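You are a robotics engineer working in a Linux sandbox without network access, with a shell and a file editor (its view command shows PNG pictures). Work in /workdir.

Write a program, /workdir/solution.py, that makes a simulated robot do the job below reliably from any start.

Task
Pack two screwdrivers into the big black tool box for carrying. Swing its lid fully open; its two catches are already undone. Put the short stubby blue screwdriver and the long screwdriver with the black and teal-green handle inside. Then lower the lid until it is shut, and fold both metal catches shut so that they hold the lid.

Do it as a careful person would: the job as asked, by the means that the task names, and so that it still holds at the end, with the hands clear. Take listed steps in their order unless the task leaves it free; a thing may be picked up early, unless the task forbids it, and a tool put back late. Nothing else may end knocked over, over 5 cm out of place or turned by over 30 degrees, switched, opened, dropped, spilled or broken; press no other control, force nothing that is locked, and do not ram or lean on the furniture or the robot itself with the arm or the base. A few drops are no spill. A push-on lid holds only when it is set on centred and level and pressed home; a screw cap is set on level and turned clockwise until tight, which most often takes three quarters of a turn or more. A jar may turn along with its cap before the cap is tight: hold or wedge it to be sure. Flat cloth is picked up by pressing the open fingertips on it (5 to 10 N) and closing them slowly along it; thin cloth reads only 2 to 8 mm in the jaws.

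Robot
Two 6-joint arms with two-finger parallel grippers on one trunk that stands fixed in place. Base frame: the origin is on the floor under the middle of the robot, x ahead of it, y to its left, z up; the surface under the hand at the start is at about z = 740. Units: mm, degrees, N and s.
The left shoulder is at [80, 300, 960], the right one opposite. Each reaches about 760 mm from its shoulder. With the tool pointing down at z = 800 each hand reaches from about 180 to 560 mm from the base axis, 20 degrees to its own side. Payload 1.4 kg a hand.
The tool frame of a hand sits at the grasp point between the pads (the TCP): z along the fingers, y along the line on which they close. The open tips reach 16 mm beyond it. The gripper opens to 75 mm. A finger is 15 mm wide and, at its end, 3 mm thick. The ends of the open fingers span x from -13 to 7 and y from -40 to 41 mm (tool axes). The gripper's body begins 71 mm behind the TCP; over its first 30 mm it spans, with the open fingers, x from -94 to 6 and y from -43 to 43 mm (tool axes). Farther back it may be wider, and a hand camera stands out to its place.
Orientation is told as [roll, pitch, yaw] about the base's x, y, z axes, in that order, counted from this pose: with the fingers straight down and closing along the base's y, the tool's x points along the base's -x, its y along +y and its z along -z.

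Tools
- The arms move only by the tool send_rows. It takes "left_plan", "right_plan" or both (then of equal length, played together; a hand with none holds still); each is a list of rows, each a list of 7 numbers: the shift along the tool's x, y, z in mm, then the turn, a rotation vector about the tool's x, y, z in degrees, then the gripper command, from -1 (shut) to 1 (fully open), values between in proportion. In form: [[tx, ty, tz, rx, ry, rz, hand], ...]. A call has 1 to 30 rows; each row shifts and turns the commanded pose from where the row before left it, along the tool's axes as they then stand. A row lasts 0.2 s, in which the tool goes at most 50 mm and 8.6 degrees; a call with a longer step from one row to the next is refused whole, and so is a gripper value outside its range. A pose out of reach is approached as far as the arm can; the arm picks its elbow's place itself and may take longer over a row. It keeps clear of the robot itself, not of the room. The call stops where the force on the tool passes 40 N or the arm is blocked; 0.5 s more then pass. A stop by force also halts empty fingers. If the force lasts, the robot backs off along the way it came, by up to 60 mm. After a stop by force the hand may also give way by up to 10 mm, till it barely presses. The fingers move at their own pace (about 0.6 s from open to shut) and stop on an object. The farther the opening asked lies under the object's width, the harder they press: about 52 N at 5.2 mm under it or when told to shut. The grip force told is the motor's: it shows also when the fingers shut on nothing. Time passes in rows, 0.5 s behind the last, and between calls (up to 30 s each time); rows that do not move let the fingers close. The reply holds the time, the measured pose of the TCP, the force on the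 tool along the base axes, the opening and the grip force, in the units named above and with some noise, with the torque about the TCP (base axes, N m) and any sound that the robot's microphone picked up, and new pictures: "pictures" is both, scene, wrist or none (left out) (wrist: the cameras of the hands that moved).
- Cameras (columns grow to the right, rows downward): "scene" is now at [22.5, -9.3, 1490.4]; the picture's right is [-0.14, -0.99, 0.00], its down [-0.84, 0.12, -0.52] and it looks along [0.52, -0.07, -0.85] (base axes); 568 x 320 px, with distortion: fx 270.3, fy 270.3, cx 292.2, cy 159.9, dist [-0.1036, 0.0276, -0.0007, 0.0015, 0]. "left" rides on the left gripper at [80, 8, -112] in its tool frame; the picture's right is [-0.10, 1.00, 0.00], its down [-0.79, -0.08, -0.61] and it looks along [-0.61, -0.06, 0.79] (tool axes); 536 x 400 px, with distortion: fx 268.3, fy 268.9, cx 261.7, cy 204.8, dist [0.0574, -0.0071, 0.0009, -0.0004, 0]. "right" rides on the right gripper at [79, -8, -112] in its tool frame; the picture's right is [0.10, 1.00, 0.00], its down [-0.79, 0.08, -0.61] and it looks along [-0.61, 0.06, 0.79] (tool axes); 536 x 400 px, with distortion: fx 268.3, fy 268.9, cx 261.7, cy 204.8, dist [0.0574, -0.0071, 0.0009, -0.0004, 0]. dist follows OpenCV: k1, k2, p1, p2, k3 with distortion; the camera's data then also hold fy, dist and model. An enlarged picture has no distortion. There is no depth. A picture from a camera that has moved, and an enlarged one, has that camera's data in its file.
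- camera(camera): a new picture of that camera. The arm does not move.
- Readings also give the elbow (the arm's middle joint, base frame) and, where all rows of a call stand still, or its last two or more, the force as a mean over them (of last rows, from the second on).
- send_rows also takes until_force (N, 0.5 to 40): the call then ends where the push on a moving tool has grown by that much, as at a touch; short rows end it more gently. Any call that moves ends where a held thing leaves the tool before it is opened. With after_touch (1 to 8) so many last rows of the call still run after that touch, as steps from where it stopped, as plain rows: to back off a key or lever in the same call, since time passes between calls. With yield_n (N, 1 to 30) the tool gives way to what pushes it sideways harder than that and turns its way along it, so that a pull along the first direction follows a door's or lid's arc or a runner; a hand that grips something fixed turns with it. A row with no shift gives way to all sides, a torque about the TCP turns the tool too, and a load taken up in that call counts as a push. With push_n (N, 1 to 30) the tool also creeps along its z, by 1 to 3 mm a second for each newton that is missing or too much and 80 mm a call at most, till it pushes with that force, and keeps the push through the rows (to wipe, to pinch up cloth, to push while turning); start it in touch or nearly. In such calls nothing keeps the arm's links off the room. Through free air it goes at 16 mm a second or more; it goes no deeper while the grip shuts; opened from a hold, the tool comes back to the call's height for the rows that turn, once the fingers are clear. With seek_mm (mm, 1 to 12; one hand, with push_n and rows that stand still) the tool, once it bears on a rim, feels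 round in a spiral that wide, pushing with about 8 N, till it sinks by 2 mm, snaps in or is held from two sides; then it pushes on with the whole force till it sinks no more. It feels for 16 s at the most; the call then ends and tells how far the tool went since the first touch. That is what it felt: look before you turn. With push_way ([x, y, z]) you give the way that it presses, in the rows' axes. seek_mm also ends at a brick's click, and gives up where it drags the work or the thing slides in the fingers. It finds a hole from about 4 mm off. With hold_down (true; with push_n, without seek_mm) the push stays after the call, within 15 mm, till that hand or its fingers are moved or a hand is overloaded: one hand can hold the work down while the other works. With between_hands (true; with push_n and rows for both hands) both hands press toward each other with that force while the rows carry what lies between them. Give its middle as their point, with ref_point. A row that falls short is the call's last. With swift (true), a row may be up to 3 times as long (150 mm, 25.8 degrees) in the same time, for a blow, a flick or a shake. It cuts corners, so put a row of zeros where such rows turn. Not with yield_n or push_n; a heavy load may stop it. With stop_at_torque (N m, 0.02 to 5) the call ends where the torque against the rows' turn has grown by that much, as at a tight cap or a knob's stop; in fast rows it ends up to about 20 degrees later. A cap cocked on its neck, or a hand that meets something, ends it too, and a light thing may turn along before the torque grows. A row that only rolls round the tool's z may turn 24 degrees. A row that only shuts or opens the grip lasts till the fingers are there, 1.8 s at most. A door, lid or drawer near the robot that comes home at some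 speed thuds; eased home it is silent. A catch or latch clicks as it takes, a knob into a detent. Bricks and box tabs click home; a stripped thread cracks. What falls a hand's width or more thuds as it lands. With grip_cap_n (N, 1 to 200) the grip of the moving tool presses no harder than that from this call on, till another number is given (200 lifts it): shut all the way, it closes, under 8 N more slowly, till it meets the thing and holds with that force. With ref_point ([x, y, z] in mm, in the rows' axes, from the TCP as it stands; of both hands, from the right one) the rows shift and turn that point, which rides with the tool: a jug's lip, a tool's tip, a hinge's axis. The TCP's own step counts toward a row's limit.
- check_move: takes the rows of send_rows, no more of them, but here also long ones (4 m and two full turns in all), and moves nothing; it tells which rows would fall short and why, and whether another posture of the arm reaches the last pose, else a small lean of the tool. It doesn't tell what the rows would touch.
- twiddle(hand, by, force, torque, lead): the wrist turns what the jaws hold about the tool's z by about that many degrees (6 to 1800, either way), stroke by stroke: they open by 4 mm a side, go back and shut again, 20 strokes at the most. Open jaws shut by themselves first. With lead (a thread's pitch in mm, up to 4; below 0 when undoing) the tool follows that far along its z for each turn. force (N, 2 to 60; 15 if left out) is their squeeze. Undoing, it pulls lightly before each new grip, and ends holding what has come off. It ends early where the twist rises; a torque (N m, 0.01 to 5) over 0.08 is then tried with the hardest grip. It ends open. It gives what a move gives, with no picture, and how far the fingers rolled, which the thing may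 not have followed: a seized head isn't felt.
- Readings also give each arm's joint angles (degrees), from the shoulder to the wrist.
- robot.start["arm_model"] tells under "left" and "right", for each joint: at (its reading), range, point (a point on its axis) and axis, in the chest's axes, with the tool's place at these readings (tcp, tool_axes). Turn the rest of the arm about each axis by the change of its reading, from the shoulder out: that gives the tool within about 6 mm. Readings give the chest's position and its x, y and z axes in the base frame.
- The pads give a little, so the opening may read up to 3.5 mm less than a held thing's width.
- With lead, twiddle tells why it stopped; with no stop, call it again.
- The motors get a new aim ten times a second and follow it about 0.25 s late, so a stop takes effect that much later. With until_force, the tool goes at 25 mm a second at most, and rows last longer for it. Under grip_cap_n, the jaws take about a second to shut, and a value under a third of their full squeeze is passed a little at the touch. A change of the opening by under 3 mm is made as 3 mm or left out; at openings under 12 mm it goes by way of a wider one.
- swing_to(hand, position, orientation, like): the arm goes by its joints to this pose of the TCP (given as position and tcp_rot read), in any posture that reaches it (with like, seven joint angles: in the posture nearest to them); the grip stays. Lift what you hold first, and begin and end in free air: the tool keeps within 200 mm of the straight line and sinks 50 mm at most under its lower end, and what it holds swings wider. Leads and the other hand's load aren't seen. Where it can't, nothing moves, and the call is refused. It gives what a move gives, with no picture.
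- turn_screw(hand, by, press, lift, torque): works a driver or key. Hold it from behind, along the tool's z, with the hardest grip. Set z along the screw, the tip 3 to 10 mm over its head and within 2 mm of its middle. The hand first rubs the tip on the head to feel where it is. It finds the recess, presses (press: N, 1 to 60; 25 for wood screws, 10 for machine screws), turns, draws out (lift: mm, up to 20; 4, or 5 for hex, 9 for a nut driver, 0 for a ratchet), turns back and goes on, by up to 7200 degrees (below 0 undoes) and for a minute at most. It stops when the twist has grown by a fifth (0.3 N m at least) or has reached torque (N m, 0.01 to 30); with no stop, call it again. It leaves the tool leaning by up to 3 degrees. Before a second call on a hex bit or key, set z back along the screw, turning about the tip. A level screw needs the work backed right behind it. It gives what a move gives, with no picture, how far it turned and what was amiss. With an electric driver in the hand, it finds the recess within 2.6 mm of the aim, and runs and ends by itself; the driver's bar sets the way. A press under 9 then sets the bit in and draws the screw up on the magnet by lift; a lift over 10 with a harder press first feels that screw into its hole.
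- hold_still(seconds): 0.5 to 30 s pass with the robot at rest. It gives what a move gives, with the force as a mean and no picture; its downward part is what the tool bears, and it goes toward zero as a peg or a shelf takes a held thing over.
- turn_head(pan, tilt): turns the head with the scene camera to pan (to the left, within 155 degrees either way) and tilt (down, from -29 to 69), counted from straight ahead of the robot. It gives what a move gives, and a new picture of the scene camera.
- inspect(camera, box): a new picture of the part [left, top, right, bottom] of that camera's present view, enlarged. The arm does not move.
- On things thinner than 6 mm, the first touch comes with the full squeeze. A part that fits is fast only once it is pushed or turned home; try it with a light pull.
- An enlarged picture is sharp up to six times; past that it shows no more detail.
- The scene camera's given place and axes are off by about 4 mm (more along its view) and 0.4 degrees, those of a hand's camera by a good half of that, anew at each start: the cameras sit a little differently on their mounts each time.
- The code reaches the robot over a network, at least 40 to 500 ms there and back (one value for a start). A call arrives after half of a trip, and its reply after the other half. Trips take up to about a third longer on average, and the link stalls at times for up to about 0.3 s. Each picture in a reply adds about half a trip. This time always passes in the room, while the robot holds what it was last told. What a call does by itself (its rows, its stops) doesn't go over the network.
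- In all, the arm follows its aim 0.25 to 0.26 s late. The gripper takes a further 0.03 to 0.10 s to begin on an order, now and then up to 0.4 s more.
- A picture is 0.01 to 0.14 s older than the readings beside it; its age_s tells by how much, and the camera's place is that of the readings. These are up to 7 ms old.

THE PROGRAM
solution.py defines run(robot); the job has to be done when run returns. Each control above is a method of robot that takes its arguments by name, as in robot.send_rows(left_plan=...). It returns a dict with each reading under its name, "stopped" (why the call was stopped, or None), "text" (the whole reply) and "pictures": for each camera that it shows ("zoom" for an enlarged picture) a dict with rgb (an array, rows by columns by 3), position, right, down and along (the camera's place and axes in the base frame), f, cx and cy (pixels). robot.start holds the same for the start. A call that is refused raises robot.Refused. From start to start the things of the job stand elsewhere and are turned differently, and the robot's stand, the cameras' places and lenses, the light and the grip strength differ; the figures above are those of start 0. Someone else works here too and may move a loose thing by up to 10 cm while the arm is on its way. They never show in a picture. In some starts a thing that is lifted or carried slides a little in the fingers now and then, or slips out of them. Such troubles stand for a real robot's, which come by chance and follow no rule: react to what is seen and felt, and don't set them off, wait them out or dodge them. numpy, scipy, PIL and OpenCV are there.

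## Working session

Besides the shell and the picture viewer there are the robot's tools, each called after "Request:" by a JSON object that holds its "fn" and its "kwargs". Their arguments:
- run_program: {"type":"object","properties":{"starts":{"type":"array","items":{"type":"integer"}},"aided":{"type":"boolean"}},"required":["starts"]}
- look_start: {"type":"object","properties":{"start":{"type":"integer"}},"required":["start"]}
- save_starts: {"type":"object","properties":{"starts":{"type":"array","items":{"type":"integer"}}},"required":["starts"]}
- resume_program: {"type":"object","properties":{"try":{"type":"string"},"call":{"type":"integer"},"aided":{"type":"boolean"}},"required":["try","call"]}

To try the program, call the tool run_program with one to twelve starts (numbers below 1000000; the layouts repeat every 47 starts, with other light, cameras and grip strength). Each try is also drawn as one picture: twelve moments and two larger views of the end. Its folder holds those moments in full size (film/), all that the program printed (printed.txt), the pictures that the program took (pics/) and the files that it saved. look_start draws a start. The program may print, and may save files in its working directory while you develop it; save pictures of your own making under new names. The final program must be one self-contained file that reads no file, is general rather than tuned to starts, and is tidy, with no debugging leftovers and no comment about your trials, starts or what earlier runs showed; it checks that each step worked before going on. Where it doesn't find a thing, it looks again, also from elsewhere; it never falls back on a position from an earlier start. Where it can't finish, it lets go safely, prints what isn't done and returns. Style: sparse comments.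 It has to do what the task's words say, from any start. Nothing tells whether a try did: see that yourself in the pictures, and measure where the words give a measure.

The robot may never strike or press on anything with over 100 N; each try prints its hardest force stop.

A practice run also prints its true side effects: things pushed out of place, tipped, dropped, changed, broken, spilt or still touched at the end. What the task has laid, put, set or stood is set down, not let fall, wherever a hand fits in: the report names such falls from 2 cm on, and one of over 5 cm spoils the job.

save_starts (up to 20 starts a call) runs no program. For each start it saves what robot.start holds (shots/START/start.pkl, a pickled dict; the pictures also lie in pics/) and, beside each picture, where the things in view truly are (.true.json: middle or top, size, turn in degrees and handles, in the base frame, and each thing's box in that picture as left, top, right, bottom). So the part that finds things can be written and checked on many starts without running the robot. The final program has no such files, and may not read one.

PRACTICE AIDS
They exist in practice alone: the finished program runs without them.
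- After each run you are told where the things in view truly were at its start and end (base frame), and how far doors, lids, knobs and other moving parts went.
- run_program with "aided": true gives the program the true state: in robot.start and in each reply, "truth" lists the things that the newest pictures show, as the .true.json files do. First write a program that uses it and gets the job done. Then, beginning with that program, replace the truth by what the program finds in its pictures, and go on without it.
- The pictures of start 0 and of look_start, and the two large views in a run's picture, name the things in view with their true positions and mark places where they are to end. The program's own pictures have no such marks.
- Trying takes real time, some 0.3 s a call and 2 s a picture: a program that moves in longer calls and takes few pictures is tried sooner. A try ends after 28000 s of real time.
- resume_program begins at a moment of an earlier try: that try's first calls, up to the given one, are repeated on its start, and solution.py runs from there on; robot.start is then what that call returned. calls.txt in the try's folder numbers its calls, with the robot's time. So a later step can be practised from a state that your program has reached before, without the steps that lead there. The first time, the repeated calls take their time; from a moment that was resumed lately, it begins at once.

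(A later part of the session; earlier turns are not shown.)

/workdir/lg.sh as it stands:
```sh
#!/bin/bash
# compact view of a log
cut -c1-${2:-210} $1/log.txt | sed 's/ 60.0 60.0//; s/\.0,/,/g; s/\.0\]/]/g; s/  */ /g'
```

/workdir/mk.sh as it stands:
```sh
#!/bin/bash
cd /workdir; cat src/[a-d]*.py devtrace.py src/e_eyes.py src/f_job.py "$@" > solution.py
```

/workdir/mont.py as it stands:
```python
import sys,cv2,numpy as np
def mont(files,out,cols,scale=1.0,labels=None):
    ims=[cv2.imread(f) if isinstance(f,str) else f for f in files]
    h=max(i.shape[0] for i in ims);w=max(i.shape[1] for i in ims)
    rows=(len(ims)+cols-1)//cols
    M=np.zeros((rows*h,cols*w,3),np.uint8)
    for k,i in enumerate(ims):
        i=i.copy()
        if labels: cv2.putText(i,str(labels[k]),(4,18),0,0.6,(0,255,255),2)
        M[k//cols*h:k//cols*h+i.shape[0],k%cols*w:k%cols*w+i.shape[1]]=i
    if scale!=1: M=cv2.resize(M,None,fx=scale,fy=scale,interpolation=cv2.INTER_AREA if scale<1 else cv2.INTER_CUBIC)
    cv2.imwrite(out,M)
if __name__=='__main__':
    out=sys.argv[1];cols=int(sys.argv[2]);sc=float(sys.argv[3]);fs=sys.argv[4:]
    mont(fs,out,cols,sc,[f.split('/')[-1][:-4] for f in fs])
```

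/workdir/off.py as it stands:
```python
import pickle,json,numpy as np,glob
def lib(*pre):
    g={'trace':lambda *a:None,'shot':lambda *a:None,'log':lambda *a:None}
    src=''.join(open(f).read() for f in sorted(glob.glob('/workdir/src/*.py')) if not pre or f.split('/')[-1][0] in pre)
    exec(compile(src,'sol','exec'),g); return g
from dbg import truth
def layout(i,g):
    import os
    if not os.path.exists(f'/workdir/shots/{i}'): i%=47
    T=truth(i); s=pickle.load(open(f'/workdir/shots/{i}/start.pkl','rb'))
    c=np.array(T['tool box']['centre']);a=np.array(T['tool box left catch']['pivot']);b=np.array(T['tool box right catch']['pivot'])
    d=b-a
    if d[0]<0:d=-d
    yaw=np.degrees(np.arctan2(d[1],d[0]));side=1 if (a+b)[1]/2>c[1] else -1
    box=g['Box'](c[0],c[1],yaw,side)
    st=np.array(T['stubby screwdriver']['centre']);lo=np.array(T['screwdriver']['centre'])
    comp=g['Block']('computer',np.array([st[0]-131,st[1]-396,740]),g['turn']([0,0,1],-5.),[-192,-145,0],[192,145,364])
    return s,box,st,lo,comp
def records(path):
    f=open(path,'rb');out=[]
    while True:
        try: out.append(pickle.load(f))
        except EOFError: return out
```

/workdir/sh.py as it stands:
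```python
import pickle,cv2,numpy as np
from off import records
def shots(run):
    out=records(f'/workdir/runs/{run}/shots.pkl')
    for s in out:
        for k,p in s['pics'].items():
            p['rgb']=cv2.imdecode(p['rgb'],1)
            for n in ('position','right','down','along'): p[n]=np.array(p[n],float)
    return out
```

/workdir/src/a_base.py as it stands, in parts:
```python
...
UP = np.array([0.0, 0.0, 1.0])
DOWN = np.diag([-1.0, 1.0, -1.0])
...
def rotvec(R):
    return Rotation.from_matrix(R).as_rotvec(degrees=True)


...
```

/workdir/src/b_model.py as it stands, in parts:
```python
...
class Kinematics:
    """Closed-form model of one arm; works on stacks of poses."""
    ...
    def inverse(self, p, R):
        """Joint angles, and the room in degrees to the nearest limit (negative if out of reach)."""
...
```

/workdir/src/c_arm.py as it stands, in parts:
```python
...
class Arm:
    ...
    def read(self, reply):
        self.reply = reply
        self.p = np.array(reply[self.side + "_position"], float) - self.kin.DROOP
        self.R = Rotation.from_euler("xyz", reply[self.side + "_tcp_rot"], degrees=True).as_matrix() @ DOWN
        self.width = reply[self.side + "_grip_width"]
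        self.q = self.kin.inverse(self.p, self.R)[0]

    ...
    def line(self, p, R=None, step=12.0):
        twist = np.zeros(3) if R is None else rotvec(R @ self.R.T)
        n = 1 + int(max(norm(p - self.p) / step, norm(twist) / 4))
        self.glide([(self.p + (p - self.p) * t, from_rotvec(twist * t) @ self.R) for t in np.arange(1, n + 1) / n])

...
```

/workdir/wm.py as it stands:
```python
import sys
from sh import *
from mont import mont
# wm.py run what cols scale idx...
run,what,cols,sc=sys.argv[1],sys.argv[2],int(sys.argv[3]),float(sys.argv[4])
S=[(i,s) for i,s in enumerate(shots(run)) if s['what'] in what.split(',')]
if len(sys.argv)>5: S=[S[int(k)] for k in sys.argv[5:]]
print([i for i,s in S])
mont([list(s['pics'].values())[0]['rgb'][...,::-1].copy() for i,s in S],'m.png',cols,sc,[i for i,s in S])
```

```bash
cd /workdir; ./lg.sh runs/031_start106 150 | grep -v "  fit" | head -14; ./lg.sh runs/031_start105 170 | grep -v "  fit" | sed -n '/^grip/,$p' | sed -n '8,24p;/^grip.*/p' | head -24;  ./lg.sh runs/031_start105 190 | tail -12;  ./lg.sh runs/031_start108 170 | grep -A22 "grasp miss \[6.4" | grep -v "seen box"
```

```text
bound -381.2
box [618. 30.8 740. ] 1.5 31.8 -326.92102 36.988945
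 fit stub [ 631.8 -138.9 755. ] -0.4 67 99 64 22
 fit stub [ 630.7 -138.8 755. ] 177.7 67 98 43 18
located stubby screwdriver [ 631.8 -138.9 755. ] -0 ERR [-12.2 1.1 0. ] -0.4
 fit long [ 448.2 -230.8 756. ] 4.8 48 70 88 32
 fit long [ 522.5 -228. 756. ] 177.6 18 81 25 -8
located long screwdriver [ 448.2 -230.8 756. ] 5 ERR [-8. 1.1 0. ] 0.8
 seen box [613.3 31.2] 1.6 0.0 31 [31, 31, 16, 18] ERR [-9.7 0.2] 0.3 0.0
 r t12.2 p[ 299 -284 951] lag[1 0 0] F[2 0 2] w74.9 box [623, 31] 2.0 -0.0 
grip 0.3 [-0.8 46.1 3.4 97.4] 62.0
 l t15.4 p[397 300 877] lag[0 0 0] F[-1 0 1] w61.9 box [623, 31] 2.0 -0.0 
 l t20.3 p[590 33 971] lag[-1 2 1] F[-7 4 -2] w61.9 box [623, 31] 2.0 -0.0 
 seen box [612.9 15.2] -4.1 0.0 33 [33, 33] ERR [-10.1 -15.8] -5.4 0.0
grip 3.6 [-46. 45.9 25.8 99.8] 44.0
 r t27.0 p[600 80 927] lag[ 0 -2 8] F[-7 -6 -1] w44.0 box [651, 81] -175.0 -0.0 
 r t30.6 p[601 84 927] lag[0 3 8] F[-2 -1 0] w15.9 box [651, 81] -175.0 -0.0 
offset [0.7 4.3 3.9]
 r t37.5 p[607 38 970] lag[-10 9 -38] F[-2 1 -5] w15.1 box [651, 81] -175.0 27.7 
 r t44.2 p[610 -35 982] lag[ 0 5 10] F[0 1 1] w14.9 box [651, 81] -175.0 62.7 
 r t50.9 p[612 -89 963] lag[ 0 1 -7] F[-2 2 0] w14.3 box [651, 81] -175.0 89.5 
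 r t55.1 p[ 613 -104 952] lag[ -2 2 -13] F[-4 0 1] w14.0 box [651, 81] -175.0 98.6 
 seen box [645.1 82.7] 4.3 98.5 55 [55, 55] ERR [-5.9 1.7] -0.4 -0.1
offset [ 0.3 -8.5 -4.5]
 r t60.5 p[ 613 -114 942] lag[ -2 6 -14] F[-8 1 2] w14.0 box [651, 80] -175.0 105.0 
 seen box [644.1 82. ] 4.2 104.7 53 [53, 53] ERR [-6.9 2. ] -0.3 -0.3
 r t63.0 p[ 613 -113 941] lag[0 1 0] F[2 1 1] w14.0 box [651, 80] -175.0 105.0 
bar offsets {np.True_: np.float64(-5.395786096486458)} [ 1.3 -7.5 -6.7]
 r t64.9 p[ 613 -114 941] lag[0 1 0] F[0 0 0] w36.2 box [651, 80] -175.0 105.0 
 r t66.9 p[ 589 -175 927] lag[ 2 1 -5] F[ 2 0 -2] w36.2 box [651, 80] -175.0 105.0 
 seen box [644.3 81.9] 4.1 104.6 55 [24, 24, 55, 55] ERR [-6.7 1.9] -0.3 -0.4
 seen box [644.3 82. ] 4.1 104.6 55 [24, 24, 55, 55] ERR [-6.7 2. ] -0.3 -0.4
grip 2.9 [-46. 46.4 20.7 99.4] 62.0
grip 3.2 [-46. 46.3 23.8 99.3] 62.0
grip 3.3 [-46. 46. 24.6 99.7] 62.0
grip 3.2 [-46. 46.3 23. 99. ] 62.0
grip 3.2 [-45.9 46.1 23.9 99.8] 62.0
grip 3.2 [-46. 46.1 23.3 99.6] 62.0
 r t243.6 p[ 583 -160 944] lag[ -8 -10 -14] F[-2 0 1] w61.6 box [651, 80] -175.0 105.0 
 r t244.5 p[ 583 -161 943] lag[-11 -6 0] F[-3 1 3] w61.6 box [651, 80] -175.0 105.0 right hand out of reach, approached as far as the arm can: row 1 (row 1: joint 4 at 
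TROUBLE the right arm was stopped on its way
 seen box [643. 81.8] 4.1 104.5 56 [22, 22, 56, 56] ERR [-8. 1.8] -0.3 -0.5
grip 3.2 [-45.7 46.3 23.1 98.8] 62.0
 r t248.2 p[ 583 -161 943] lag[ -8 -11 -15] F[-1 0 2] w61.6 box [651, 80] -175.0 105.0 
 r t249.1 p[ 583 -162 939] lag[-9 -8 -4] F[0 1 2] w61.6 box [651, 80] -175.0 105.0 right hand out of reach, approached as far as the arm can: row 1 (row 1: joint 4 at its en
TROUBLE the right arm was stopped on its way
 r t250.3 p[ 584 -163 937] lag[210 96 6] F[0 0 1] w61.6 box [651, 80] -175.0 105.0 right hand out of reach, approached as far as the arm can: row 1 (row 1: joint 4 at its
TROUBLE the right arm was stopped on its way
 r t251.5 p[ 586 -166 933] lag[211 94 3] F[ 4 0 -3] w61.6 box [651, 80] -175.0 105.0 right hand out of reach, approached as far as the arm can: row 1 (row 1: joint 4 at 
TROUBLE the right arm was stopped on its way
grasp miss [6.4 3.9 2.9]
 r t152.4 p[ 358 -234 817] lag[-3 -2 -5] F[0 0 0] w0.0 box [613, 25] -5.0 105.0 scre[ 448 -232 756]94/90 stopped in row 8 (right hand): the held thing le
TROUBLE the right arm was stopped on its way
 fit long [ 390.1 -235.7 741.8] 3.6 46 58 83 58
located long screwdriver [ 390.1 -235.7 741.8] 4 ERR [ 11.9 1.1 -14.2] -0.4
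pick long screwdriver 0.0 18 -36.0 [0.1 0. 0.5]
 r t169.7 p[ 358 -234 817] lag[0 0 0] F[-1 -2 0] w54.5 box [613, 25] -5.0 105.0 scre[ 448 -232 756]94/90 
 r t171.1 p[ 340 -238 808] lag[ 0 1 -1] F[ 4 2 -1] w54.5 box [613, 25] -5.0 105.0 scre[ 448 -232 756]94/90 
 fit long [ 376.6 -235.7 742.2] 0.9 57 75 42 63
 fit long [ 459.9 -230.9 740.4] -175.9 21 92 30 -15
 fit long [ 372.9 -237. 748.7] 1.0 52 82 41 58
sighted [ 376.6 -235.7 742.2] 1 ERR [ -1.6 1.1 -13.8] -3.1
 r t174.1 p[ 333 -237 768] lag[2 0 4] F[ 0 -1 2] w54.5 box [613, 25] -5.0 105.0 scre[ 448 -232 756]94/90 
 r t176.1 p[ 336 -237 746] lag[-4 0 9] F[-7 -2 14] w54.2 box [613, 25] -5.0 105.0 scre[ 448 -232 756]94/90 
 r t177.9 p[ 337 -232 746] lag[-3 4 9] F[-4 -2 11] w29.8 box [613, 25] -5.0 105.0 scre[ 449 -231 756]90/89 
grasp miss [-3.2 4.2 1.8]
 r t180.2 p[ 323 -237 817] lag[-8 -1 -5] F[ 2 0 -4] w29.8 box [613, 25] -5.0 105.0 scre[ 435 -239 826]90/90 
put 6.9 [ -16.7 -4.9 13.1 -106.5 9. 10.8]
 r t189.4 p[462 37 914] lag[-1 -4 -1] F[-2 -2 -2] w29.3 box [613, 25] -5.0 105.0 scre[568 2 907]71/96 
 r t190.6 p[460 47 914] lag[-1 -3 -1] F[-6 -5 -2] w29.3 box [613, 25] -5.0 105.0 scre[566 11 905]70/97 
```

```bash
cd /workdir; cat > q5.py <<'EOF'
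from off import *
g=lib('a','b','c','d'); globals().update(g)
np.set_printoptions(precision=1,suppress=True,linewidth=200)
s=layout(105,g)[0]; kin=Kinematics(s,'right'); print(kin.low,kin.high,kin.straight, s['arm_model']['right']['range'])
for side,p,R,r in records('runs/031_start105/data.pkl'):
    if side=='right' and (50<r['time_s']<68 or 205<r['time_s']<226):
        q,room=kin.inverse(p,R); print(r['time_s'],np.array(r['right_joint angles']),'cmd',q,round(room,1),'short' if 'out of reach' in r['text'] else '')
        if 'out of reach' in r['text']: t=r['text']
print(t)
EOF
python q5.py; grep -n "send_rows" runs/031_start105/calls.txt | tail -32 | head -5 | cut -c1-200
```

```text
[ -90.   -88.    13.8  -88.   -88.  -118. ] [ 90. 118. 175.  88.  88. 118.] 13.75896706843325 [[-148.0, 173.0], [-88.0, 118.0], [0.0, 0.0], [2.0, 175.0], [-88.0, 88.0], [2.0, 178.0], [-118.0, 118.0]]
50.9 [  7.2  50.5   0.   98.  -64.2  49.8  96.1] cmd [  6.9  50.6  97.4 -65.3  41.1  97.4] 20.6 
55.1 [  5.6  56.7   0.   96.9 -75.9  49.4 105.8] cmd [  5.4  56.9  95.5 -78.2  40.9 107.3] 9.8 
60.5 [  4.3  58.7   0.   95.8 -77.2  47.  106.7] cmd [  3.7  58.6  94.7 -79.6  43.1 108. ] 8.4 
63.0 [  4.4  58.9   0.   95.6 -77.4  47.1 106.8] cmd [  4.3  58.7  95.9 -77.2  43.  106.7] 10.8 
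64.9 [  4.3  58.9   0.   95.6 -77.4  46.9 106.8] cmd [  4.3  58.7  95.9 -77.2  43.  106.7] 10.8 
66.9 [ -3.2  58.4   0.  102.8 -85.   39.6 109.6] cmd [ -3.3  57.8 103.1 -85.7  50.7 109.7] 2.3 
206.5 [ 12.   32.6   0.   80.  -55.3  60.7  78.7] cmd [ 12.9  38.2  68.7 -46.2  29.6  77.5] 30.2 
212.8 [ -1.5  56.2   0.  106.5 -87.3  41.6 106.7] cmd [ -1.1  54.3 105.9 -78.7  48.5 103.8] 9.3 
213.8 [ -1.2  54.8   0.  106.7 -86.9  42.  105.9] cmd [ -0.5  51.8 104.8 -77.5  47.7 102.6] 10.5 
214.9 [ -1.2  54.    0.  106.1 -86.6  41.7 105.5] cmd [ -0.3  51.6 103.9 -77.5  48.5 102.6] 10.5 
216.7 [ -1.1  54.1   0.  106.1 -87.1  41.9 105.5] cmd [  2.5  55.6 100.7 -74.8  44.3 102.8] 13.2 short
220.4 [ -1.1  54.1   0.  106.1 -87.1  41.8 105.5] cmd [ -0.3  51.6 103.9 -77.5  48.5 102.6] 10.5 
221.2 [ -1.1  54.1   0.  106.1 -87.1  41.8 105.5] cmd [ -0.8  54.5 103.7 -77.5  48.1 103.2] 10.5 short
225.0 [ -1.1  54.1   0.  106.1 -87.1  41.8 105.5] cmd [ -0.3  51.6 103.9 -77.5  48.5 102.6] 10.5 
225.8 [ -1.1  54.6   0.  105.8 -87.4  41.8 105.5] cmd [ -0.8  55.5 103.2 -78.2  48.4 104. ] 9.8 short
time_s: 225.8
left_position: [298.1, 319.9, 959.2]
left_tcp_rot: [0.1, -10.0, 0.0]
left_ft_force: [0.0, -0.9, -1.1]
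left_moment: [0.02, -0.02, 0.03]
left_grip_width: 75.1
left_finger_force: 0.0
left_joint angles: [-4.5, -6.8, 0.0, 114.8, 62.0, 89.3, -4.4]
left_elbow: [48.9, 299.1, 1221.9]
right_position: [580.1, -157.9, 958.3]
right_tcp_rot: [101.2, 2.7, -41.2]
right_ft_force: [-4.8, 0.0, 3.1]
right_moment: [0.02, 0.04, 0.04]
right_grip_width: 61.6
right_finger_force: 0.1
right_joint angles: [-1.1, 54.6, 0.0, 105.8, -87.4, 41.8, 105.5]
right_elbow: [295.0, -305.1, 1113.1]
right hand out of reach, approached as far as the arm can: row 1 (row 1: joint 4 at its end (1 is at the shoulder); short by 16.0 mm and 1.0 degrees)
right joints allow a turn about the tool's z of: [10.0, -120.0]
chest position: [0.1, -0.2, 960.0]
chest axes: [[1.0, 0.0, 0.0], [0.0, 1.0, 0.0], [0.0, 0.0, 1.0]]
head pan, tilt: [0.0, 52.0]
64:64 174.5 s send_rows
65:65 175.7 s send_rows
66:66 176.7 s send_rows
69:69 180.5 s send_rows
70:70 183.0 s send_rows
```

```bash
cd /workdir; cat p1.py | head -30; python wm.py 031_start106 zoom 2 0.8 3 4
```

```text
from off import *
from dbg import load, draw
from mont import mont
import time,sys,cv2
g=lib('a','b','c','d','e'); globals().update(g)
np.set_printoptions(precision=1,suppress=True,linewidth=200)
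def show(v,box,sc=2):
    im=cv2.resize(v.rgb[...,::-1].astype(np.uint8),None,fx=sc,fy=sc,interpolation=cv2.INTER_CUBIC)
    im[cv2.resize(v.open,None,fx=sc,fy=sc)<0.5]//=2
    P,N,L=box_outline(v,box)
    for uv in v.project(P): cv2.circle(im,tuple(np.round(((uv+0.5)*sc-0.5)*16).astype(int)),16,(0,255,0),-1,cv2.LINE_AA,4)
    return im
if __name__=='__main__':
  ims=[];E=[]
  for i in range(47):
    s,tb,st,lo,comp=layout(i,g)
    v=View(s['pictures']['scene']); t=time.time()
    b,s0=fit_box(v,Box(600,50,0,tb.side),250,30,0,18,15000)
    b,s1=fit_box(v,b,30,6,0,8)
    b,s2=fit_box(v,b,10,2,0,3.5)
    e=np.array([b.x-tb.x,b.y-tb.y,b.yaw-tb.yaw]);E.append(e)
    print(i,e,round(s0,2),round(s1,2),round(s2,2),round(time.time()-t,1))
    if i<4: ims.append(show(v,b))
  print(np.mean(E,0),np.std(E,0))
  mont(ims,'v/a.png',2)
[5, 6]
```

View /workdir/m.png

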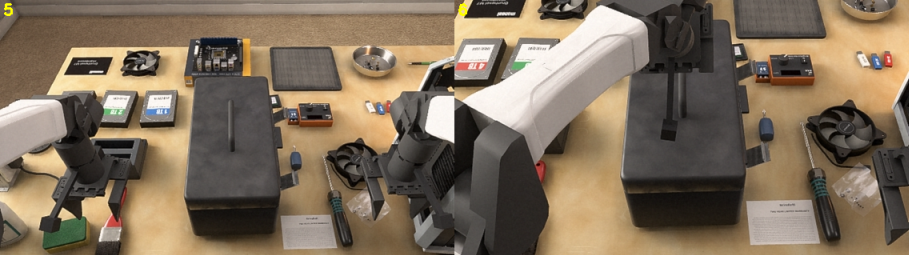

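```bash
cd /workdir; cat > q5.py <<'EOF'
from off import *
g=lib('a','b','c','d'); globals().update(g)
np.set_printoptions(precision=1,suppress=True,linewidth=200)
s=layout(105,g)[0]; kin=Kinematics(s,'right')
for side,p,R,r in records('runs/031_start105/data.pkl'):
    if side=='right' and (165<r['time_s']<215):
        q,room=kin.inverse(p,R); P=np.array(r['right_position'])-kin.DROOP; Rr=Rotation.from_euler("xyz", r["right_tcp_rot"], degrees=True).as_matrix() @ DOWN
        print(r['time_s'],np.array(r['right_joint angles']),'cmd',q,'lag',P-p,rotvec(Rr@R.T),[l[:150] for l in r['text'].split('\n') if not l.startswith(('left','right_','chest','head','time','right joints'))])
EOF
python q5.py; sed -n 70,82p runs/031_start105/calls.txt
```

```text
172.3 [35.1 39.1  0.  52.4 51.1 99.4 31.6] cmd [35.4 38.8 52.7 49.6 -9.4 31.7] lag [-1.9 -5.5 -3.9] [-0.9  1.1 -0.3] []
174.5 [38.5 54.9  0.  41.4 58.2 95.9 36.5] cmd [38.8 54.6 42.  56.8 -5.8 36.7] lag [-0.8 -4.9 -2. ] [-0.9  0.8 -0.2] []
175.7 [38.7 54.7  0.  42.8 56.9 96.3 36.5] cmd [38.9 53.2 43.2 55.6 -6.6 36.6] lag [ -2.7  -4.5 -13.6] [-1.3  2.  -0.1] []
176.7 [38.6 53.   0.  43.2 55.9 95.8 36.2] cmd [38.9 52.4 42.  55.6 -5.8 36.1] lag [ -2.6  -5.7 -13.2] [-1.2  1.7 -0.4] []
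180.5 [38.  59.2  0.  58.6 36.6 95.7 35.8] cmd [37.8 60.  58.  35.7 -5.9 35.6] lag [-4.7 -0.9  2.8] [-0.2  0.7  0.1] []
183.0 [37.8 62.9  0.  58.  28.8 96.2 35.6] cmd [37.7 64.6 58.9 29.5 -5.8 35.5] lag [10.7  8.8 23.4] [ 1.8 -2.9 -0.1] []
184.8 [37.9 62.7  0.  57.9 28.9 96.4 35.6] cmd [37.7 64.6 58.9 29.5 -5.8 35.5] lag [11.1  9.6 24.9] [ 1.8 -3.2 -0.1] ["right hand out of reach, approached as far as the arm can: row 1 (row 1: the arm can't take that pose from this posture; short by 0.0 mm and 4.0 degre"]
188.3 [38.9 46.   0.  59.3 44.5 96.6 36.2] cmd [38.6 54.6 41.2 57.2 -6.  36.5] lag [-8.4 -6.2 -6.7] [ 1.5 -2.9  0.2] []
192.3 [ 43.   43.7   0.   60.   49.1  99.5 -20.1] cmd [ 42.7  53.   42.8  60.9  -8.7 -20.8] lag [-8.  -6.4  3. ] [ 2.5 -3.4 -0.7] []
193.3 [ 42.8  44.4   0.   60.   49.1  98.6 -20.8] cmd [ 42.3  54.4  41.8  61.5  -7.5 -21.1] lag [-9.1 -5.7  4.2] [ 2.3 -3.7 -0.3] []
194.4 [ 42.6  44.9   0.   59.1  49.9  98.3 -20.3] cmd [ 42.   54.4  41.8  61.5  -7.2 -20.2] lag [-9.  -5.1  4.1] [ 1.9 -3.6  0.3] []
199.3 [ 42.6  45.    0.   59.1  49.9  98.3 -20.2] cmd [ 42.   54.4  41.8  61.5  -7.2 -20.2] lag [-9.  -5.3  3.7] [ 1.9 -3.5  0.1] []
206.5 [ 12.   32.6   0.   80.  -55.3  60.7  78.7] cmd [ 12.9  38.2  68.7 -46.2  29.6  77.5] lag [-24.9 -14.8   0.9] [ 1.6 -2.5 -0.5] []
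212.8 [ -1.5  56.2   0.  106.5 -87.3  41.6 106.7] cmd [ -1.1  54.3 105.9 -78.7  48.5 103.8] lag [-7.4 -4.3  4.9] [ 1.8 -4.1 -0.3] []
213.8 [ -1.2  54.8   0.  106.7 -86.9  42.  105.9] cmd [ -0.5  51.8 104.8 -77.5  47.7 102.6] lag [-12.   -6.3  -9.9] [ 2.  -2.1  0.1] []
214.9 [ -1.2  54.    0.  106.1 -86.6  41.7 105.5] cmd [ -0.3  51.6 103.9 -77.5  48.5 102.6] lag [-10.9  -8.1  -7.5] [ 1.9 -2.3 -0.6] []
70 183.0 s send_rows
71 184.8 s send_rows
72 188.3 s send_rows
73 192.3 s send_rows
74 193.3 s send_rows
75 194.4 s send_rows
76 194.5 s camera
77 195.4 s inspect
78 199.3 s send_rows
79 206.5 s send_rows
80 212.8 s send_rows
81 213.8 s send_rows
82 214.9 s send_rows
```

```bash
cd /workdir; cat > x.py <<'EOF'

def run(robot):
    arm = Arm(robot, 'right')
    def show(tag, r):
        print(tag, r.get('right_position'), r.get('right_tcp_rot'), r.get('right_joint angles'), r.get('time_s'), [l for l in r['text'].split('\n') if not l.startswith(('left','right_','chest','head','time','right joints'))])
    show('start', robot.start)
    r = robot.check_move(right_plan=[[0,0,0,0,0,0,0.1]]); print(r)
    r = robot.start
    try:
        r = robot.swing_to(hand='right', position=r['right_position'], orientation=r['right_tcp_rot'], like=r['right_joint angles']); show('swing', r)
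    except robot.Refused as e: print('refused', e)
    arm.read(r); arm.aim = arm.p, arm.R; arm.opening = 42
    arm.line(arm.p + 150 * UP); show('up', arm.reply); print(arm.p - arm.aim[0], rotvec(arm.R @ arm.aim[1].T))
    r = arm.reply
    r = robot.swing_to(hand='right', position=r['right_position'], orientation=r['right_tcp_rot'], like=r['right_joint angles']); show('swing', r)
    print(robot.check_move(right_plan=[[0,0,300,0,0,0,0.1],[0,0,300,0,0,0,0.1],[0,0,-600,0,0,0,0.1],[0,0,-10,0,0,0,0.1]]))
EOF
./mk.sh x.py
```

```text
(no output)
```

Request:
{"fn": "resume_program", "kwargs": {"try": "runs/031_start105", "call": 71}}

```text
start 105: the program ran to its end; ended at 190 s after 5 calls; force stops 0; side effects: none; picture: runs/032_start105/film.png
truly, at the start (base frame, mm): tool box lid middle [651.0, 86.0, 896.0], turned to -0.0 degrees (shut 0.0, open 105.0); stubby screwdriver middle [610.0, -140.0, 755.0], turned 90.0 degrees; tool box middle [651.0, 81.0, 801.0], turned -175.0 degrees; screwdriver middle [476.0, -227.0, 756.0], turned 94.0 degrees; tool box left catch middle [750.0, 216.0, 835.0], turned to 60.0 degrees (shut 0.0, open 60.0); tool box right catch middle [531.0, 199.0, 835.0], turned to 60.0 degrees (shut 0.0, open 60.0); dusting brush middle [405.0, 320.0, 748.0], turned -178.0 degrees; washer bag middle [448.0, -310.0, 748.0]; washer middle [440.0, -275.0, 741.0], turned 90.0 degrees; washer middle [451.0, -287.0, 741.0], turned 90.0 degrees; sponge middle [370.0, 420.0, 756.0]; fan connector middle [502.0, -335.0, 743.0], turned 173.0 degrees; fan lead middle [533.0, -272.0, 742.0]; warranty leaflet middle [385.0, -151.0, 740.0], its own corners [[431.0, -213.0, 740.0], [428.0, -88.0, 740.0], [338.0, -90.0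, 740.0], [341.0, -215.0, 741.0]], 100% lying open; computer middle [479.0, -536.0, 922.0], turned 85.0 degrees; case fan rotor middle [592.0, -307.0, 753.0], turned to -0.0 degrees (shut 0.0, open 360.0)
truly, at the end (base frame, mm): tool box lid middle [663.0, -80.0, 959.0], turned to 105.0 degrees (shut 0.0, open 105.0); stubby screwdriver middle [540.0, 124.0, 759.0], turned 20.0 degrees; tool box middle [651.0, 80.0, 801.0], turned -175.0 degrees; screwdriver middle [620.0, 71.0, 760.0], turned 95.0 degrees; tool box left catch middle [750.0, 215.0, 835.0], turned to 60.0 degrees (shut 0.0, open 60.0); tool box right catch middle [531.0, 198.0, 835.0], turned to 60.0 degrees (shut 0.0, open 60.0); dusting brush middle [405.0, 320.0, 748.0], turned -178.0 degrees; sponge middle [370.0, 420.0, 756.0]; warranty leaflet middle [384.0, -151.0, 740.0], its own corners [[431.0, -213.0, 740.0], [428.0, -88.0, 741.0], [338.0, -90.0, 740.0], [341.0, -215.0, 740.0]], 100% lying open; spray bottle middle [375.0, 575.0, 875.0], turned 110.0 degrees; drive dock middle [606.0, 350.0, 773.0], turned 90.0 degrees; dock cord middle [524.0, 487.0, 746.0]; hard drive middle [812.0, 267.0, 753.0], turned 92.0 degrees; processor middle [850.0, -85.0, 746.0], turned 98.0 degrees; chip tray middle [850.0, -85.0, 743.0], turned 98.0 degrees; case fan middle [592.0, -307.0, 752.0], turned 118.0 degrees
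truly, parts that move: tool box lid turns from 0 (shut) to 105 (open) degrees: -0 at the start, -0 to 105 on the way, 105 at the end; tool box left catch turns from 0 (shut) to 60 (open) degrees: 60 at the start, 60 to 60 on the way, 60 at the end; tool box right catch turns from 0 (shut) to 60 (open) degrees: 60 at the start, 60 to 60 on the way, 60 at the end; case fan rotor turns from 0 (shut) to 360 (open) degrees: -0 at the start, -0 to -0 on the way, -0 at the end; speed dial turns from 0 (shut) to 270 (open) degrees: 0 at the start, 0 to 0 on the way, 0 at the end
start [519.6, 66.9, 780.8] [14.2, -28.0, -2.9] [37.9, 62.7, 0.0, 57.9, 28.9, 96.4, 35.6] 184.8 ["right hand out of reach, approached as far as the arm can: row 1 (row 1: the arm can't take that pose from this posture; short by 0.0 mm and 4.0 degrees)"]
{'stopped': None, 'text': 'every row is in reach', 'every row is in reach': '', 'pictures': {}}
swing [519.5, 67.0, 780.8] [14.2, -28.0, -2.9] [37.9, 62.7, 0.0, 57.9, 28.8, 96.4, 35.6] 185.8 []
up [512.1, 61.3, 910.2] [11.8, -25.3, -1.7] [37.9, 63.8, 0.0, 24.9, 64.2, 96.3, 35.5] 189.3 []
[1.  0.9 5.4] [ 0.6 -0.6  0.1]
swing [512.4, 61.4, 905.9] [11.6, -25.1, -1.6] [37.9, 64.3, 0.0, 24.8, 64.1, 96.3, 35.5] 190.2 []
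{'stopped': None, 'text': "right hand would fall short: row 1, 2, 3 (row 1: the arm can't take that pose from this posture; short by 269.0 mm and 0.0 degrees; another posture of the arm reaches the last pose)", 'right hand would fall short': "row 1, 2, 3 (row 1: the arm can't take that pose from this posture; short by 269.0 mm and 0.0 degrees; another posture of the arm reaches the last pose)", 'pictures': {}}
```

```bash
cd /workdir && wc -l src/*.py devtrace.py && cat src/a_base.py src/b_model.py
```

```text
   66 src/a_base.py
  249 src/b_model.py
  150 src/c_arm.py
  201 src/d_plan.py
  343 src/e_eyes.py
  440 src/f_job.py
   38 devtrace.py
 1487 total
"""Packs two screwdrivers into the tool box, shuts its lid and folds its catches."""
import re
from contextlib import suppress

import cv2
import numpy as np
from scipy.spatial.transform import Rotation

TABLE = 740.0
UP = np.array([0.0, 0.0, 1.0])
DOWN = np.diag([-1.0, 1.0, -1.0])


class Trouble(Exception):
    pass


def unit(v):
    v = np.asarray(v, float)
    return v / np.linalg.norm(v, axis=-1, keepdims=True)


def norm(v):
    return float(np.linalg.norm(v))


def turn(axis, degrees):
    t, cross = np.radians(degrees)[..., None, None], np.cross(np.eye(3), axis)
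    return np.eye(3) + np.sin(t) * cross + (1 - np.cos(t)) * (cross @ cross)


def rotvec(R):
    return Rotation.from_matrix(R).as_rotvec(degrees=True)


def from_rotvec(v):
    return Rotation.from_rotvec(v, degrees=True).as_matrix()


def heading(degrees):
    t = np.radians(degrees)
    return np.stack([np.cos(t), np.sin(t), np.zeros_like(t)], -1)


def posed(yaw, pitch, roll):
    """Frames whose x has this heading and climb, rolled about it."""
    return turn(UP, yaw) @ turn([0, -1, 0], pitch) @ turn([1, 0, 0], roll)


def straddle(yaw, tilt, lean):
    """Tool frames closing across a level line, tilted to point along it and leaned about it."""
    return posed(yaw, 0, lean) @ posed(0, tilt, 0) @ DOWN


def search(cost, *ranges, samples=3000, rounds=8):
    """The values within the ranges that cost least, and that cost. cost takes one array per range."""
    low, high = np.array(ranges, float).T
    rng = np.random.default_rng(0)
    values, best, least = low + (high - low) * rng.random((samples, len(low))), np.zeros((0, len(low))), []
    for k in range(rounds):
        least = np.r_[least, cost(*values.T)]
        order = np.argsort(least)[:30 - 3 * k]
        best, least = np.r_[best, values][order], least[order]
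        values = best[rng.integers(len(best), size=400)]
        values = np.clip(values + rng.normal(size=values.shape) * (high - low) * 0.12 * 0.65 ** k, low, high)
    return best[0], least[0]

# ---------------------------------------------------------------- shapes

class Block:
    """An oriented box-shaped obstacle."""

    def __init__(self, name, origin, axes, low, high):
        low, high = np.array(low, float), np.array(high, float)
        self.name, self.axes, self.half = name, axes, (high - low) / 2
        self.centre = origin + axes @ ((low + high) / 2)

    def distance(self, points):
        d = np.abs((points - self.centre) @ self.axes) - self.half
        out = np.maximum(d, 0)
        return np.sqrt(np.einsum("...i,...i", out, out)) + np.minimum(d.max(-1), 0)


class Box:
    """The tool box. Its coordinates: along it away from the robot, toward its catches, up."""
    HALF_LENGTH, HALF_WIDTH, RIM, TOP, FLOOR, WALL = 200.0, 100.0, 123.0, 160.0, 4.0, 4.0
    HINGE = np.array([0.0, -102.0, 124.0])
    BAR, BAR_HALF = 185.0, 65.0
    OPEN, LID_WEIGHT = 105.0, 5.3
    CATCHES, CATCH_HALF, CATCH_FACE, CATCH_OPEN = (-110.0, 110.0), 20.0, 113.0, 60.0
    CATCH_PIVOT = np.array([0.0, 101.0, 89.0])

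    def __init__(self, x, y, yaw, side, lid=0.0):
        self.x, self.y, self.yaw, self.side, self.lid = x, y, yaw, side, lid
        self.origin = np.array([x, y, TABLE])
        self.along = heading(yaw)
        self.front = side * heading(yaw + 90)
        self.axes = np.c_[self.along, self.front, UP]

    def with_lid(self, lid):
        return Box(self.x, self.y, self.yaw, self.side, lid)

    def shifted(self, shift):
        return Box(self.x + shift[0], self.y + shift[1], self.yaw, self.side, self.lid)

    def holds(self, point):
        return bool((np.abs(self.local(point))[:2] < [self.HALF_LENGTH, self.HALF_WIDTH]).all())

    def at(self, local):
        return self.origin + np.asarray(local, float) @ self.axes.T

    def local(self, points):
        return (np.asarray(points, float) - self.origin) @ self.axes

    def hinged(self, pivot, angle):
        R = turn([1, 0, 0], angle)
        return self.at(pivot - R @ pivot), self.axes @ R

    def on_lid(self, local, lid=None):
        origin, axes = self.hinged(self.HINGE, self.lid if lid is None else lid)
        return origin + np.asarray(local, float) @ axes.T

    def lifting_force(self, lid):
        """A force on the bar that bears the lid's weight and drags the box little."""
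        around = np.radians(31 + lid)
        along = self.LID_WEIGHT * 0.86 * np.cos(np.radians(12 + lid))
        out = 0.7 * along * np.sin(2 * around)
        c, s = np.cos(around), np.sin(around)
        return self.axes @ [0, out * c - along * s, out * s + along * c]

    def solids(self):
        a, b = self.HALF_LENGTH, self.HALF_WIDTH
        return [Block("lid", *self.hinged(self.HINGE, self.lid), [-a, -b, self.RIM], [a, b, self.TOP]),
                Block("body", self.origin, self.axes, [-a, -b, 0], [a, b, self.RIM])]

    def blocks(self, catches=(60.0, 60.0)):
        a, b, w, rim = self.HALF_LENGTH, self.HALF_WIDTH, self.WALL + 1, self.RIM
        body, lid = (self.origin, self.axes), self.hinged(self.HINGE, self.lid)
        parts = [self.solids()[0],
                 Block("bar", *lid, [-self.BAR_HALF - 7, -7, self.TOP], [self.BAR_HALF + 7, 7, self.BAR + 7]),
                 Block("lip", *lid, [-40, b, rim], [40, b + 18, rim + 10]),
                 Block("body", *body, [-a, b - w, 0], [a, b, rim]),
                 Block("body", *body, [-a, -b - 4, 0], [a, w - b, rim]),
                 Block("body", *body, [-a, -b, 0], [w - a, b, rim]),
                 Block("body", *body, [a - w, -b, 0], [a, b, rim])]
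        for k, (u, angle) in enumerate(zip(self.CATCHES, catches)):
            parts.append(Block(f"catch{k}", *self.hinged(self.CATCH_PIVOT, -angle),
                               [u - self.CATCH_HALF, 99, 86], [u + self.CATCH_HALF, 114, 146]))
        return parts


class Driver:
    """A screwdriver. Its outline is (place along it from the middle of its handle, radius)."""

    def __init__(self, origin, axes):
        self.origin, self.axes = np.asarray(origin, float), axes
        self.yaw = np.degrees(np.arctan2(axes[1, 0], axes[0, 0]))

    @classmethod
    def balls(cls, origin, axes):
        place, radius = np.array(cls.OUTLINE, float).T
        centres = origin[..., None, :] + place[:, None] * axes[..., None, :, 0]
        return np.concatenate([centres, np.broadcast_to(radius[:, None], centres.shape[:-1] + (1,))], -1)

    def shifted(self, shift):
        return type(self)(self.origin + shift, self.axes)

    def hold(self, p, R):
        """A hand's pose in this screwdriver's frame."""
        return self.axes.T @ (p - self.origin), self.axes.T @ R

    def beads(self):
        """Its shape as a close row of balls."""
        place, radius = np.array(self.OUTLINE, float).T
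        along = np.arange(place[0], place[-1] + 4, 8)
        return np.c_[self.origin + along[:, None] * self.axes[:, 0], np.interp(along, place, radius)]

    def footprint(self):
        """Balls that cover it, and the fingertips that come down beside it."""
        tips = self.origin + np.array([(self.GRASPS[-1], side * 22) for side in (-1, 1)]) @ self.axes[:, :2].T
        return np.r_[self.beads(), np.c_[tips, [6, 6]]]

    def block(self, half):
        return Block("driver", self.origin, self.axes, [self.ENDS[0], -half, -half], [self.ENDS[1], half, half])


class Stubby(Driver):
    NAME = "stubby screwdriver"
    ENDS, RADIUS = (-24.0, 24.0), 15.0
    OUTLINE = [(-11, 15), (0, 15), (11, 14), (35, 4), (53, 3)]
    PROFILE = [(-19, 14), (-12, 16), (8, 16), (19, 13)]
    BAND, SHAFT, HUE, LIKENESS = (-10.0, 16.0), (32.0, 54.0), (-0.11, 0.13), 0.55
    GRASPS, SKEW, PITCH, TURN = (0.0,), 28.0, (-30.0, 40.0), 60.0


class Long(Driver):
    NAME = "long screwdriver"
    ENDS, RADIUS = (-67.0, 78.0), 16.0
    OUTLINE = [(-53, 15), (-30, 16), (0, 16), (30, 14), (63, 17), (105, 4), (140, 4), (175, 4), (204, 3)]
    PROFILE = [(-62, 13), (-45, 16), (-10, 16), (25, 13), (45, 13), (62, 17), (73, 16)]
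    BAND, SHAFT, HUE, LIKENESS = (22.0, 52.0), (95.0, 200.0), (-0.3, -0.03), 0.3
    GRASPS, SKEW, PITCH, TURN = (-36.0, 0.0), 4.0, (-5.0, 5.0), 40.0


def hand_balls(opening):
    """The hand as balls (x, y, z, radius) in the tool frame; the first 12 are the fingertips."""
    tips = [(x, 2, z, 2) for x, z in [(4, 13), (-9, 13), (4, 0), (-14, 0)]] + [(2, 4, -13, 4), (-23, 4, -13, 4)]
    shanks = [(-1, 7, -28, 7), (-18, 7, -28, 7), (-35, 6, -28, 6), (-3, 10, -45, 10), (-25, 10, -45, 10),
              (-48, 10, -47, 10)] + [(x, 16, -68, 14) for x in (-7, -32, -57, -82)]
    fingers = [(x, s * (opening / 2 + y), z, r) for x, y, z, r in tips + shanks for s in (-1, 1)]
    body = [(x, y, -86, 16) for x in (-8, -32, -56, -80) for y in (-31, 0, 31)]
    motor = [(-44, 0, -115, 31), (-44, 0, -140, 31), (-82, 0, -110, 19)]
    camera = [(x, 0, -123, 12) for x in (0, 20, 40, 60)] + [(86, 0, -121, 24)]
    return np.array(fingers + body + motor + camera, float)


TIPS, FINGERS = 12, 32


class Kinematics:
    """Closed-form model of one arm; works on stacks of poses."""
    STIFFNESS = np.array([80.0, 80.0, 80.0, 10.0, 12.0, 12.0])
    FRICTION = np.array([0.2, 0.7, 0.5, 0.3, 0.4, 0.3])
    DROOP = 9.0 * UP  # the hand hangs this much lower than its motors tell

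    def __init__(self, start, side):
        model = start["arm_model"][side]
        chest = np.array(start["chest position"])
        point, axis, at = np.array(model["point"]), np.array(model["axis"]), model["at"]
        self.base = chest + [point[0][0], point[0][1], point[1][2]] - self.DROOP
        self.offset = norm(point[1][:2] - point[0][:2])
        self.upper, self.fore = norm(point[3] - point[1]), norm(point[4] - point[3])
        bend = np.degrees(np.arccos(unit(point[3] - point[1]) @ unit(point[4] - point[3])))
        self.straight = at[3] - bend
        wrist = point[6] + axis[6] * ((point[5] - point[6]) @ axis[6])
        self.link = norm(wrist - point[4])
        self.wrist = np.array(model["tool_axes"]) @ (wrist - model["tcp"])
        limits = np.array(model["range"], float)[[0, 1, 3, 4, 5, 6]]
        limits[0] = -90, 90
        limits[2, 0] = self.straight
        limits[4] -= limits[4].mean()
        self.low, self.high = limits.T

    def inverse(self, p, R):
        """Joint angles, and the room in degrees to the nearest limit (negative if out of reach)."""
        w = p + R @ self.wrist - self.base
        pan = np.degrees(np.arctan2(w[..., 1], w[..., 0]))
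        M = turn(UP, -pan) @ R @ DOWN
        pitch = np.arctan2(M[..., 0, 2], M[..., 2, 2])
        yaw = -np.arcsin(np.clip(M[..., 1, 2], -1, 1))
        roll = -np.arctan2(M[..., 1, 0], M[..., 1, 1])
        r = np.hypot(w[..., 0], w[..., 1]) - self.offset + self.link * np.sin(pitch)
        h = w[..., 2] + self.link * np.cos(pitch)
        c = (r * r + h * h - self.upper ** 2 - self.fore ** 2) / (2 * self.upper * self.fore)
        bend = np.arccos(np.clip(c, -1, 1))
        lift = np.arctan2(r, h) - np.arctan2(self.fore * np.sin(bend), self.upper + self.fore * np.cos(bend))
        lift, elbow = np.degrees(lift), np.degrees(bend) + self.straight
        q = np.stack([pan, lift, elbow, 180 + np.degrees(pitch) - lift - elbow,
                      np.degrees(yaw), np.degrees(roll)], -1)
        return q, self.room(q) - 200 * np.maximum(c - 1, 0)

    def room(self, q):
        room = np.minimum(q - self.low, self.high - q)
        room[..., 2] = np.minimum(room[..., 2], 0.01 * (q[..., 2] - self.straight) ** 2)
        room[..., 4] -= 18
        return room.min(-1)

    def forward(self, q):
        """The tool's place and axes, and balls (x, y, z, radius) that cover the links."""
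        pan, lift, elbow, pitch, yaw, roll = np.moveaxis(np.asarray(q, float), -1, 0)
        out = heading(pan)

        def way(degrees):
            t = np.radians(degrees)[..., None]
            return out * np.sin(t) + UP * np.cos(t)

        total = lift + elbow + pitch
        shoulder = self.base + self.offset * out
        joint3 = shoulder + self.upper * way(lift)
        joint4 = joint3 + self.fore * way(lift + elbow - self.straight)
        wrist = joint4 + self.link * way(total)
        R = turn(UP, pan) @ turn([0, 1, 0], total - 180) @ turn([1, 0, 0], yaw) @ DOWN @ turn(UP, roll)
        back, lateral = way(total - 90), heading(pan + 90)
        links = [(wrist, 36), (wrist + 40 * back, 36), (wrist - 25 * back, 30), ((wrist + joint4) / 2, 40),
                 (joint4 + 15 * lateral, 34), (joint4 - 15 * lateral, 34), ((shoulder + joint3) / 2, 45)]
        links += [(joint4 + t * (joint3 - joint4), 38 + 14 * t) for t in (0.15, 0.3, 0.5, 0.75, 1)]
        balls = np.stack([np.concatenate([c, np.full(c.shape[:-1] + (1,), r)], -1) for c, r in links], -2)
        return wrist - R @ self.wrist, R, balls

    def give(self, q, point, force):
        """How far the soft joints yield, standing at q, when a tool point presses with this force."""
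        p, R, _ = self.forward(q[..., None, :] + np.r_[np.zeros((1, 6)), 0.01 * np.eye(6)])
        places = (p + R @ point) / 1000
        torque = ((places[..., 1:, :] - places[..., :1, :]) * force[..., None, :]).sum(-1) / np.radians(0.01)
        return np.degrees(torque / self.STIFFNESS)

    def command(self, q):
        return self.forward(np.clip(q, self.low + [1, 1, 10, 1, 1, 1], self.high - 1))[:2]

    def balls(self, q, shape):
        p, R, links = self.forward(q)
        centres = p[..., None, :] + shape[:, :3] @ np.swapaxes(R, -1, -2)
        radii = np.broadcast_to(shape[:, 3:], centres.shape[:-1] + (1,))
        return np.concatenate([np.concatenate([centres, radii], -1), links], -2)


def gaps(balls, blocks, spare=None):
    """Least distance of the balls to the blocks; spare names blocks that the first so many may touch."""
    least = np.full(balls.shape[:-2], 1e3)
    for block in blocks:
        part = balls[..., (spare or {}).get(block.name, 0):, :]
        if part.shape[-2]:
            least = np.minimum(least, (block.distance(part[..., :3]) - part[..., 3]).min(-1))
    return least
```

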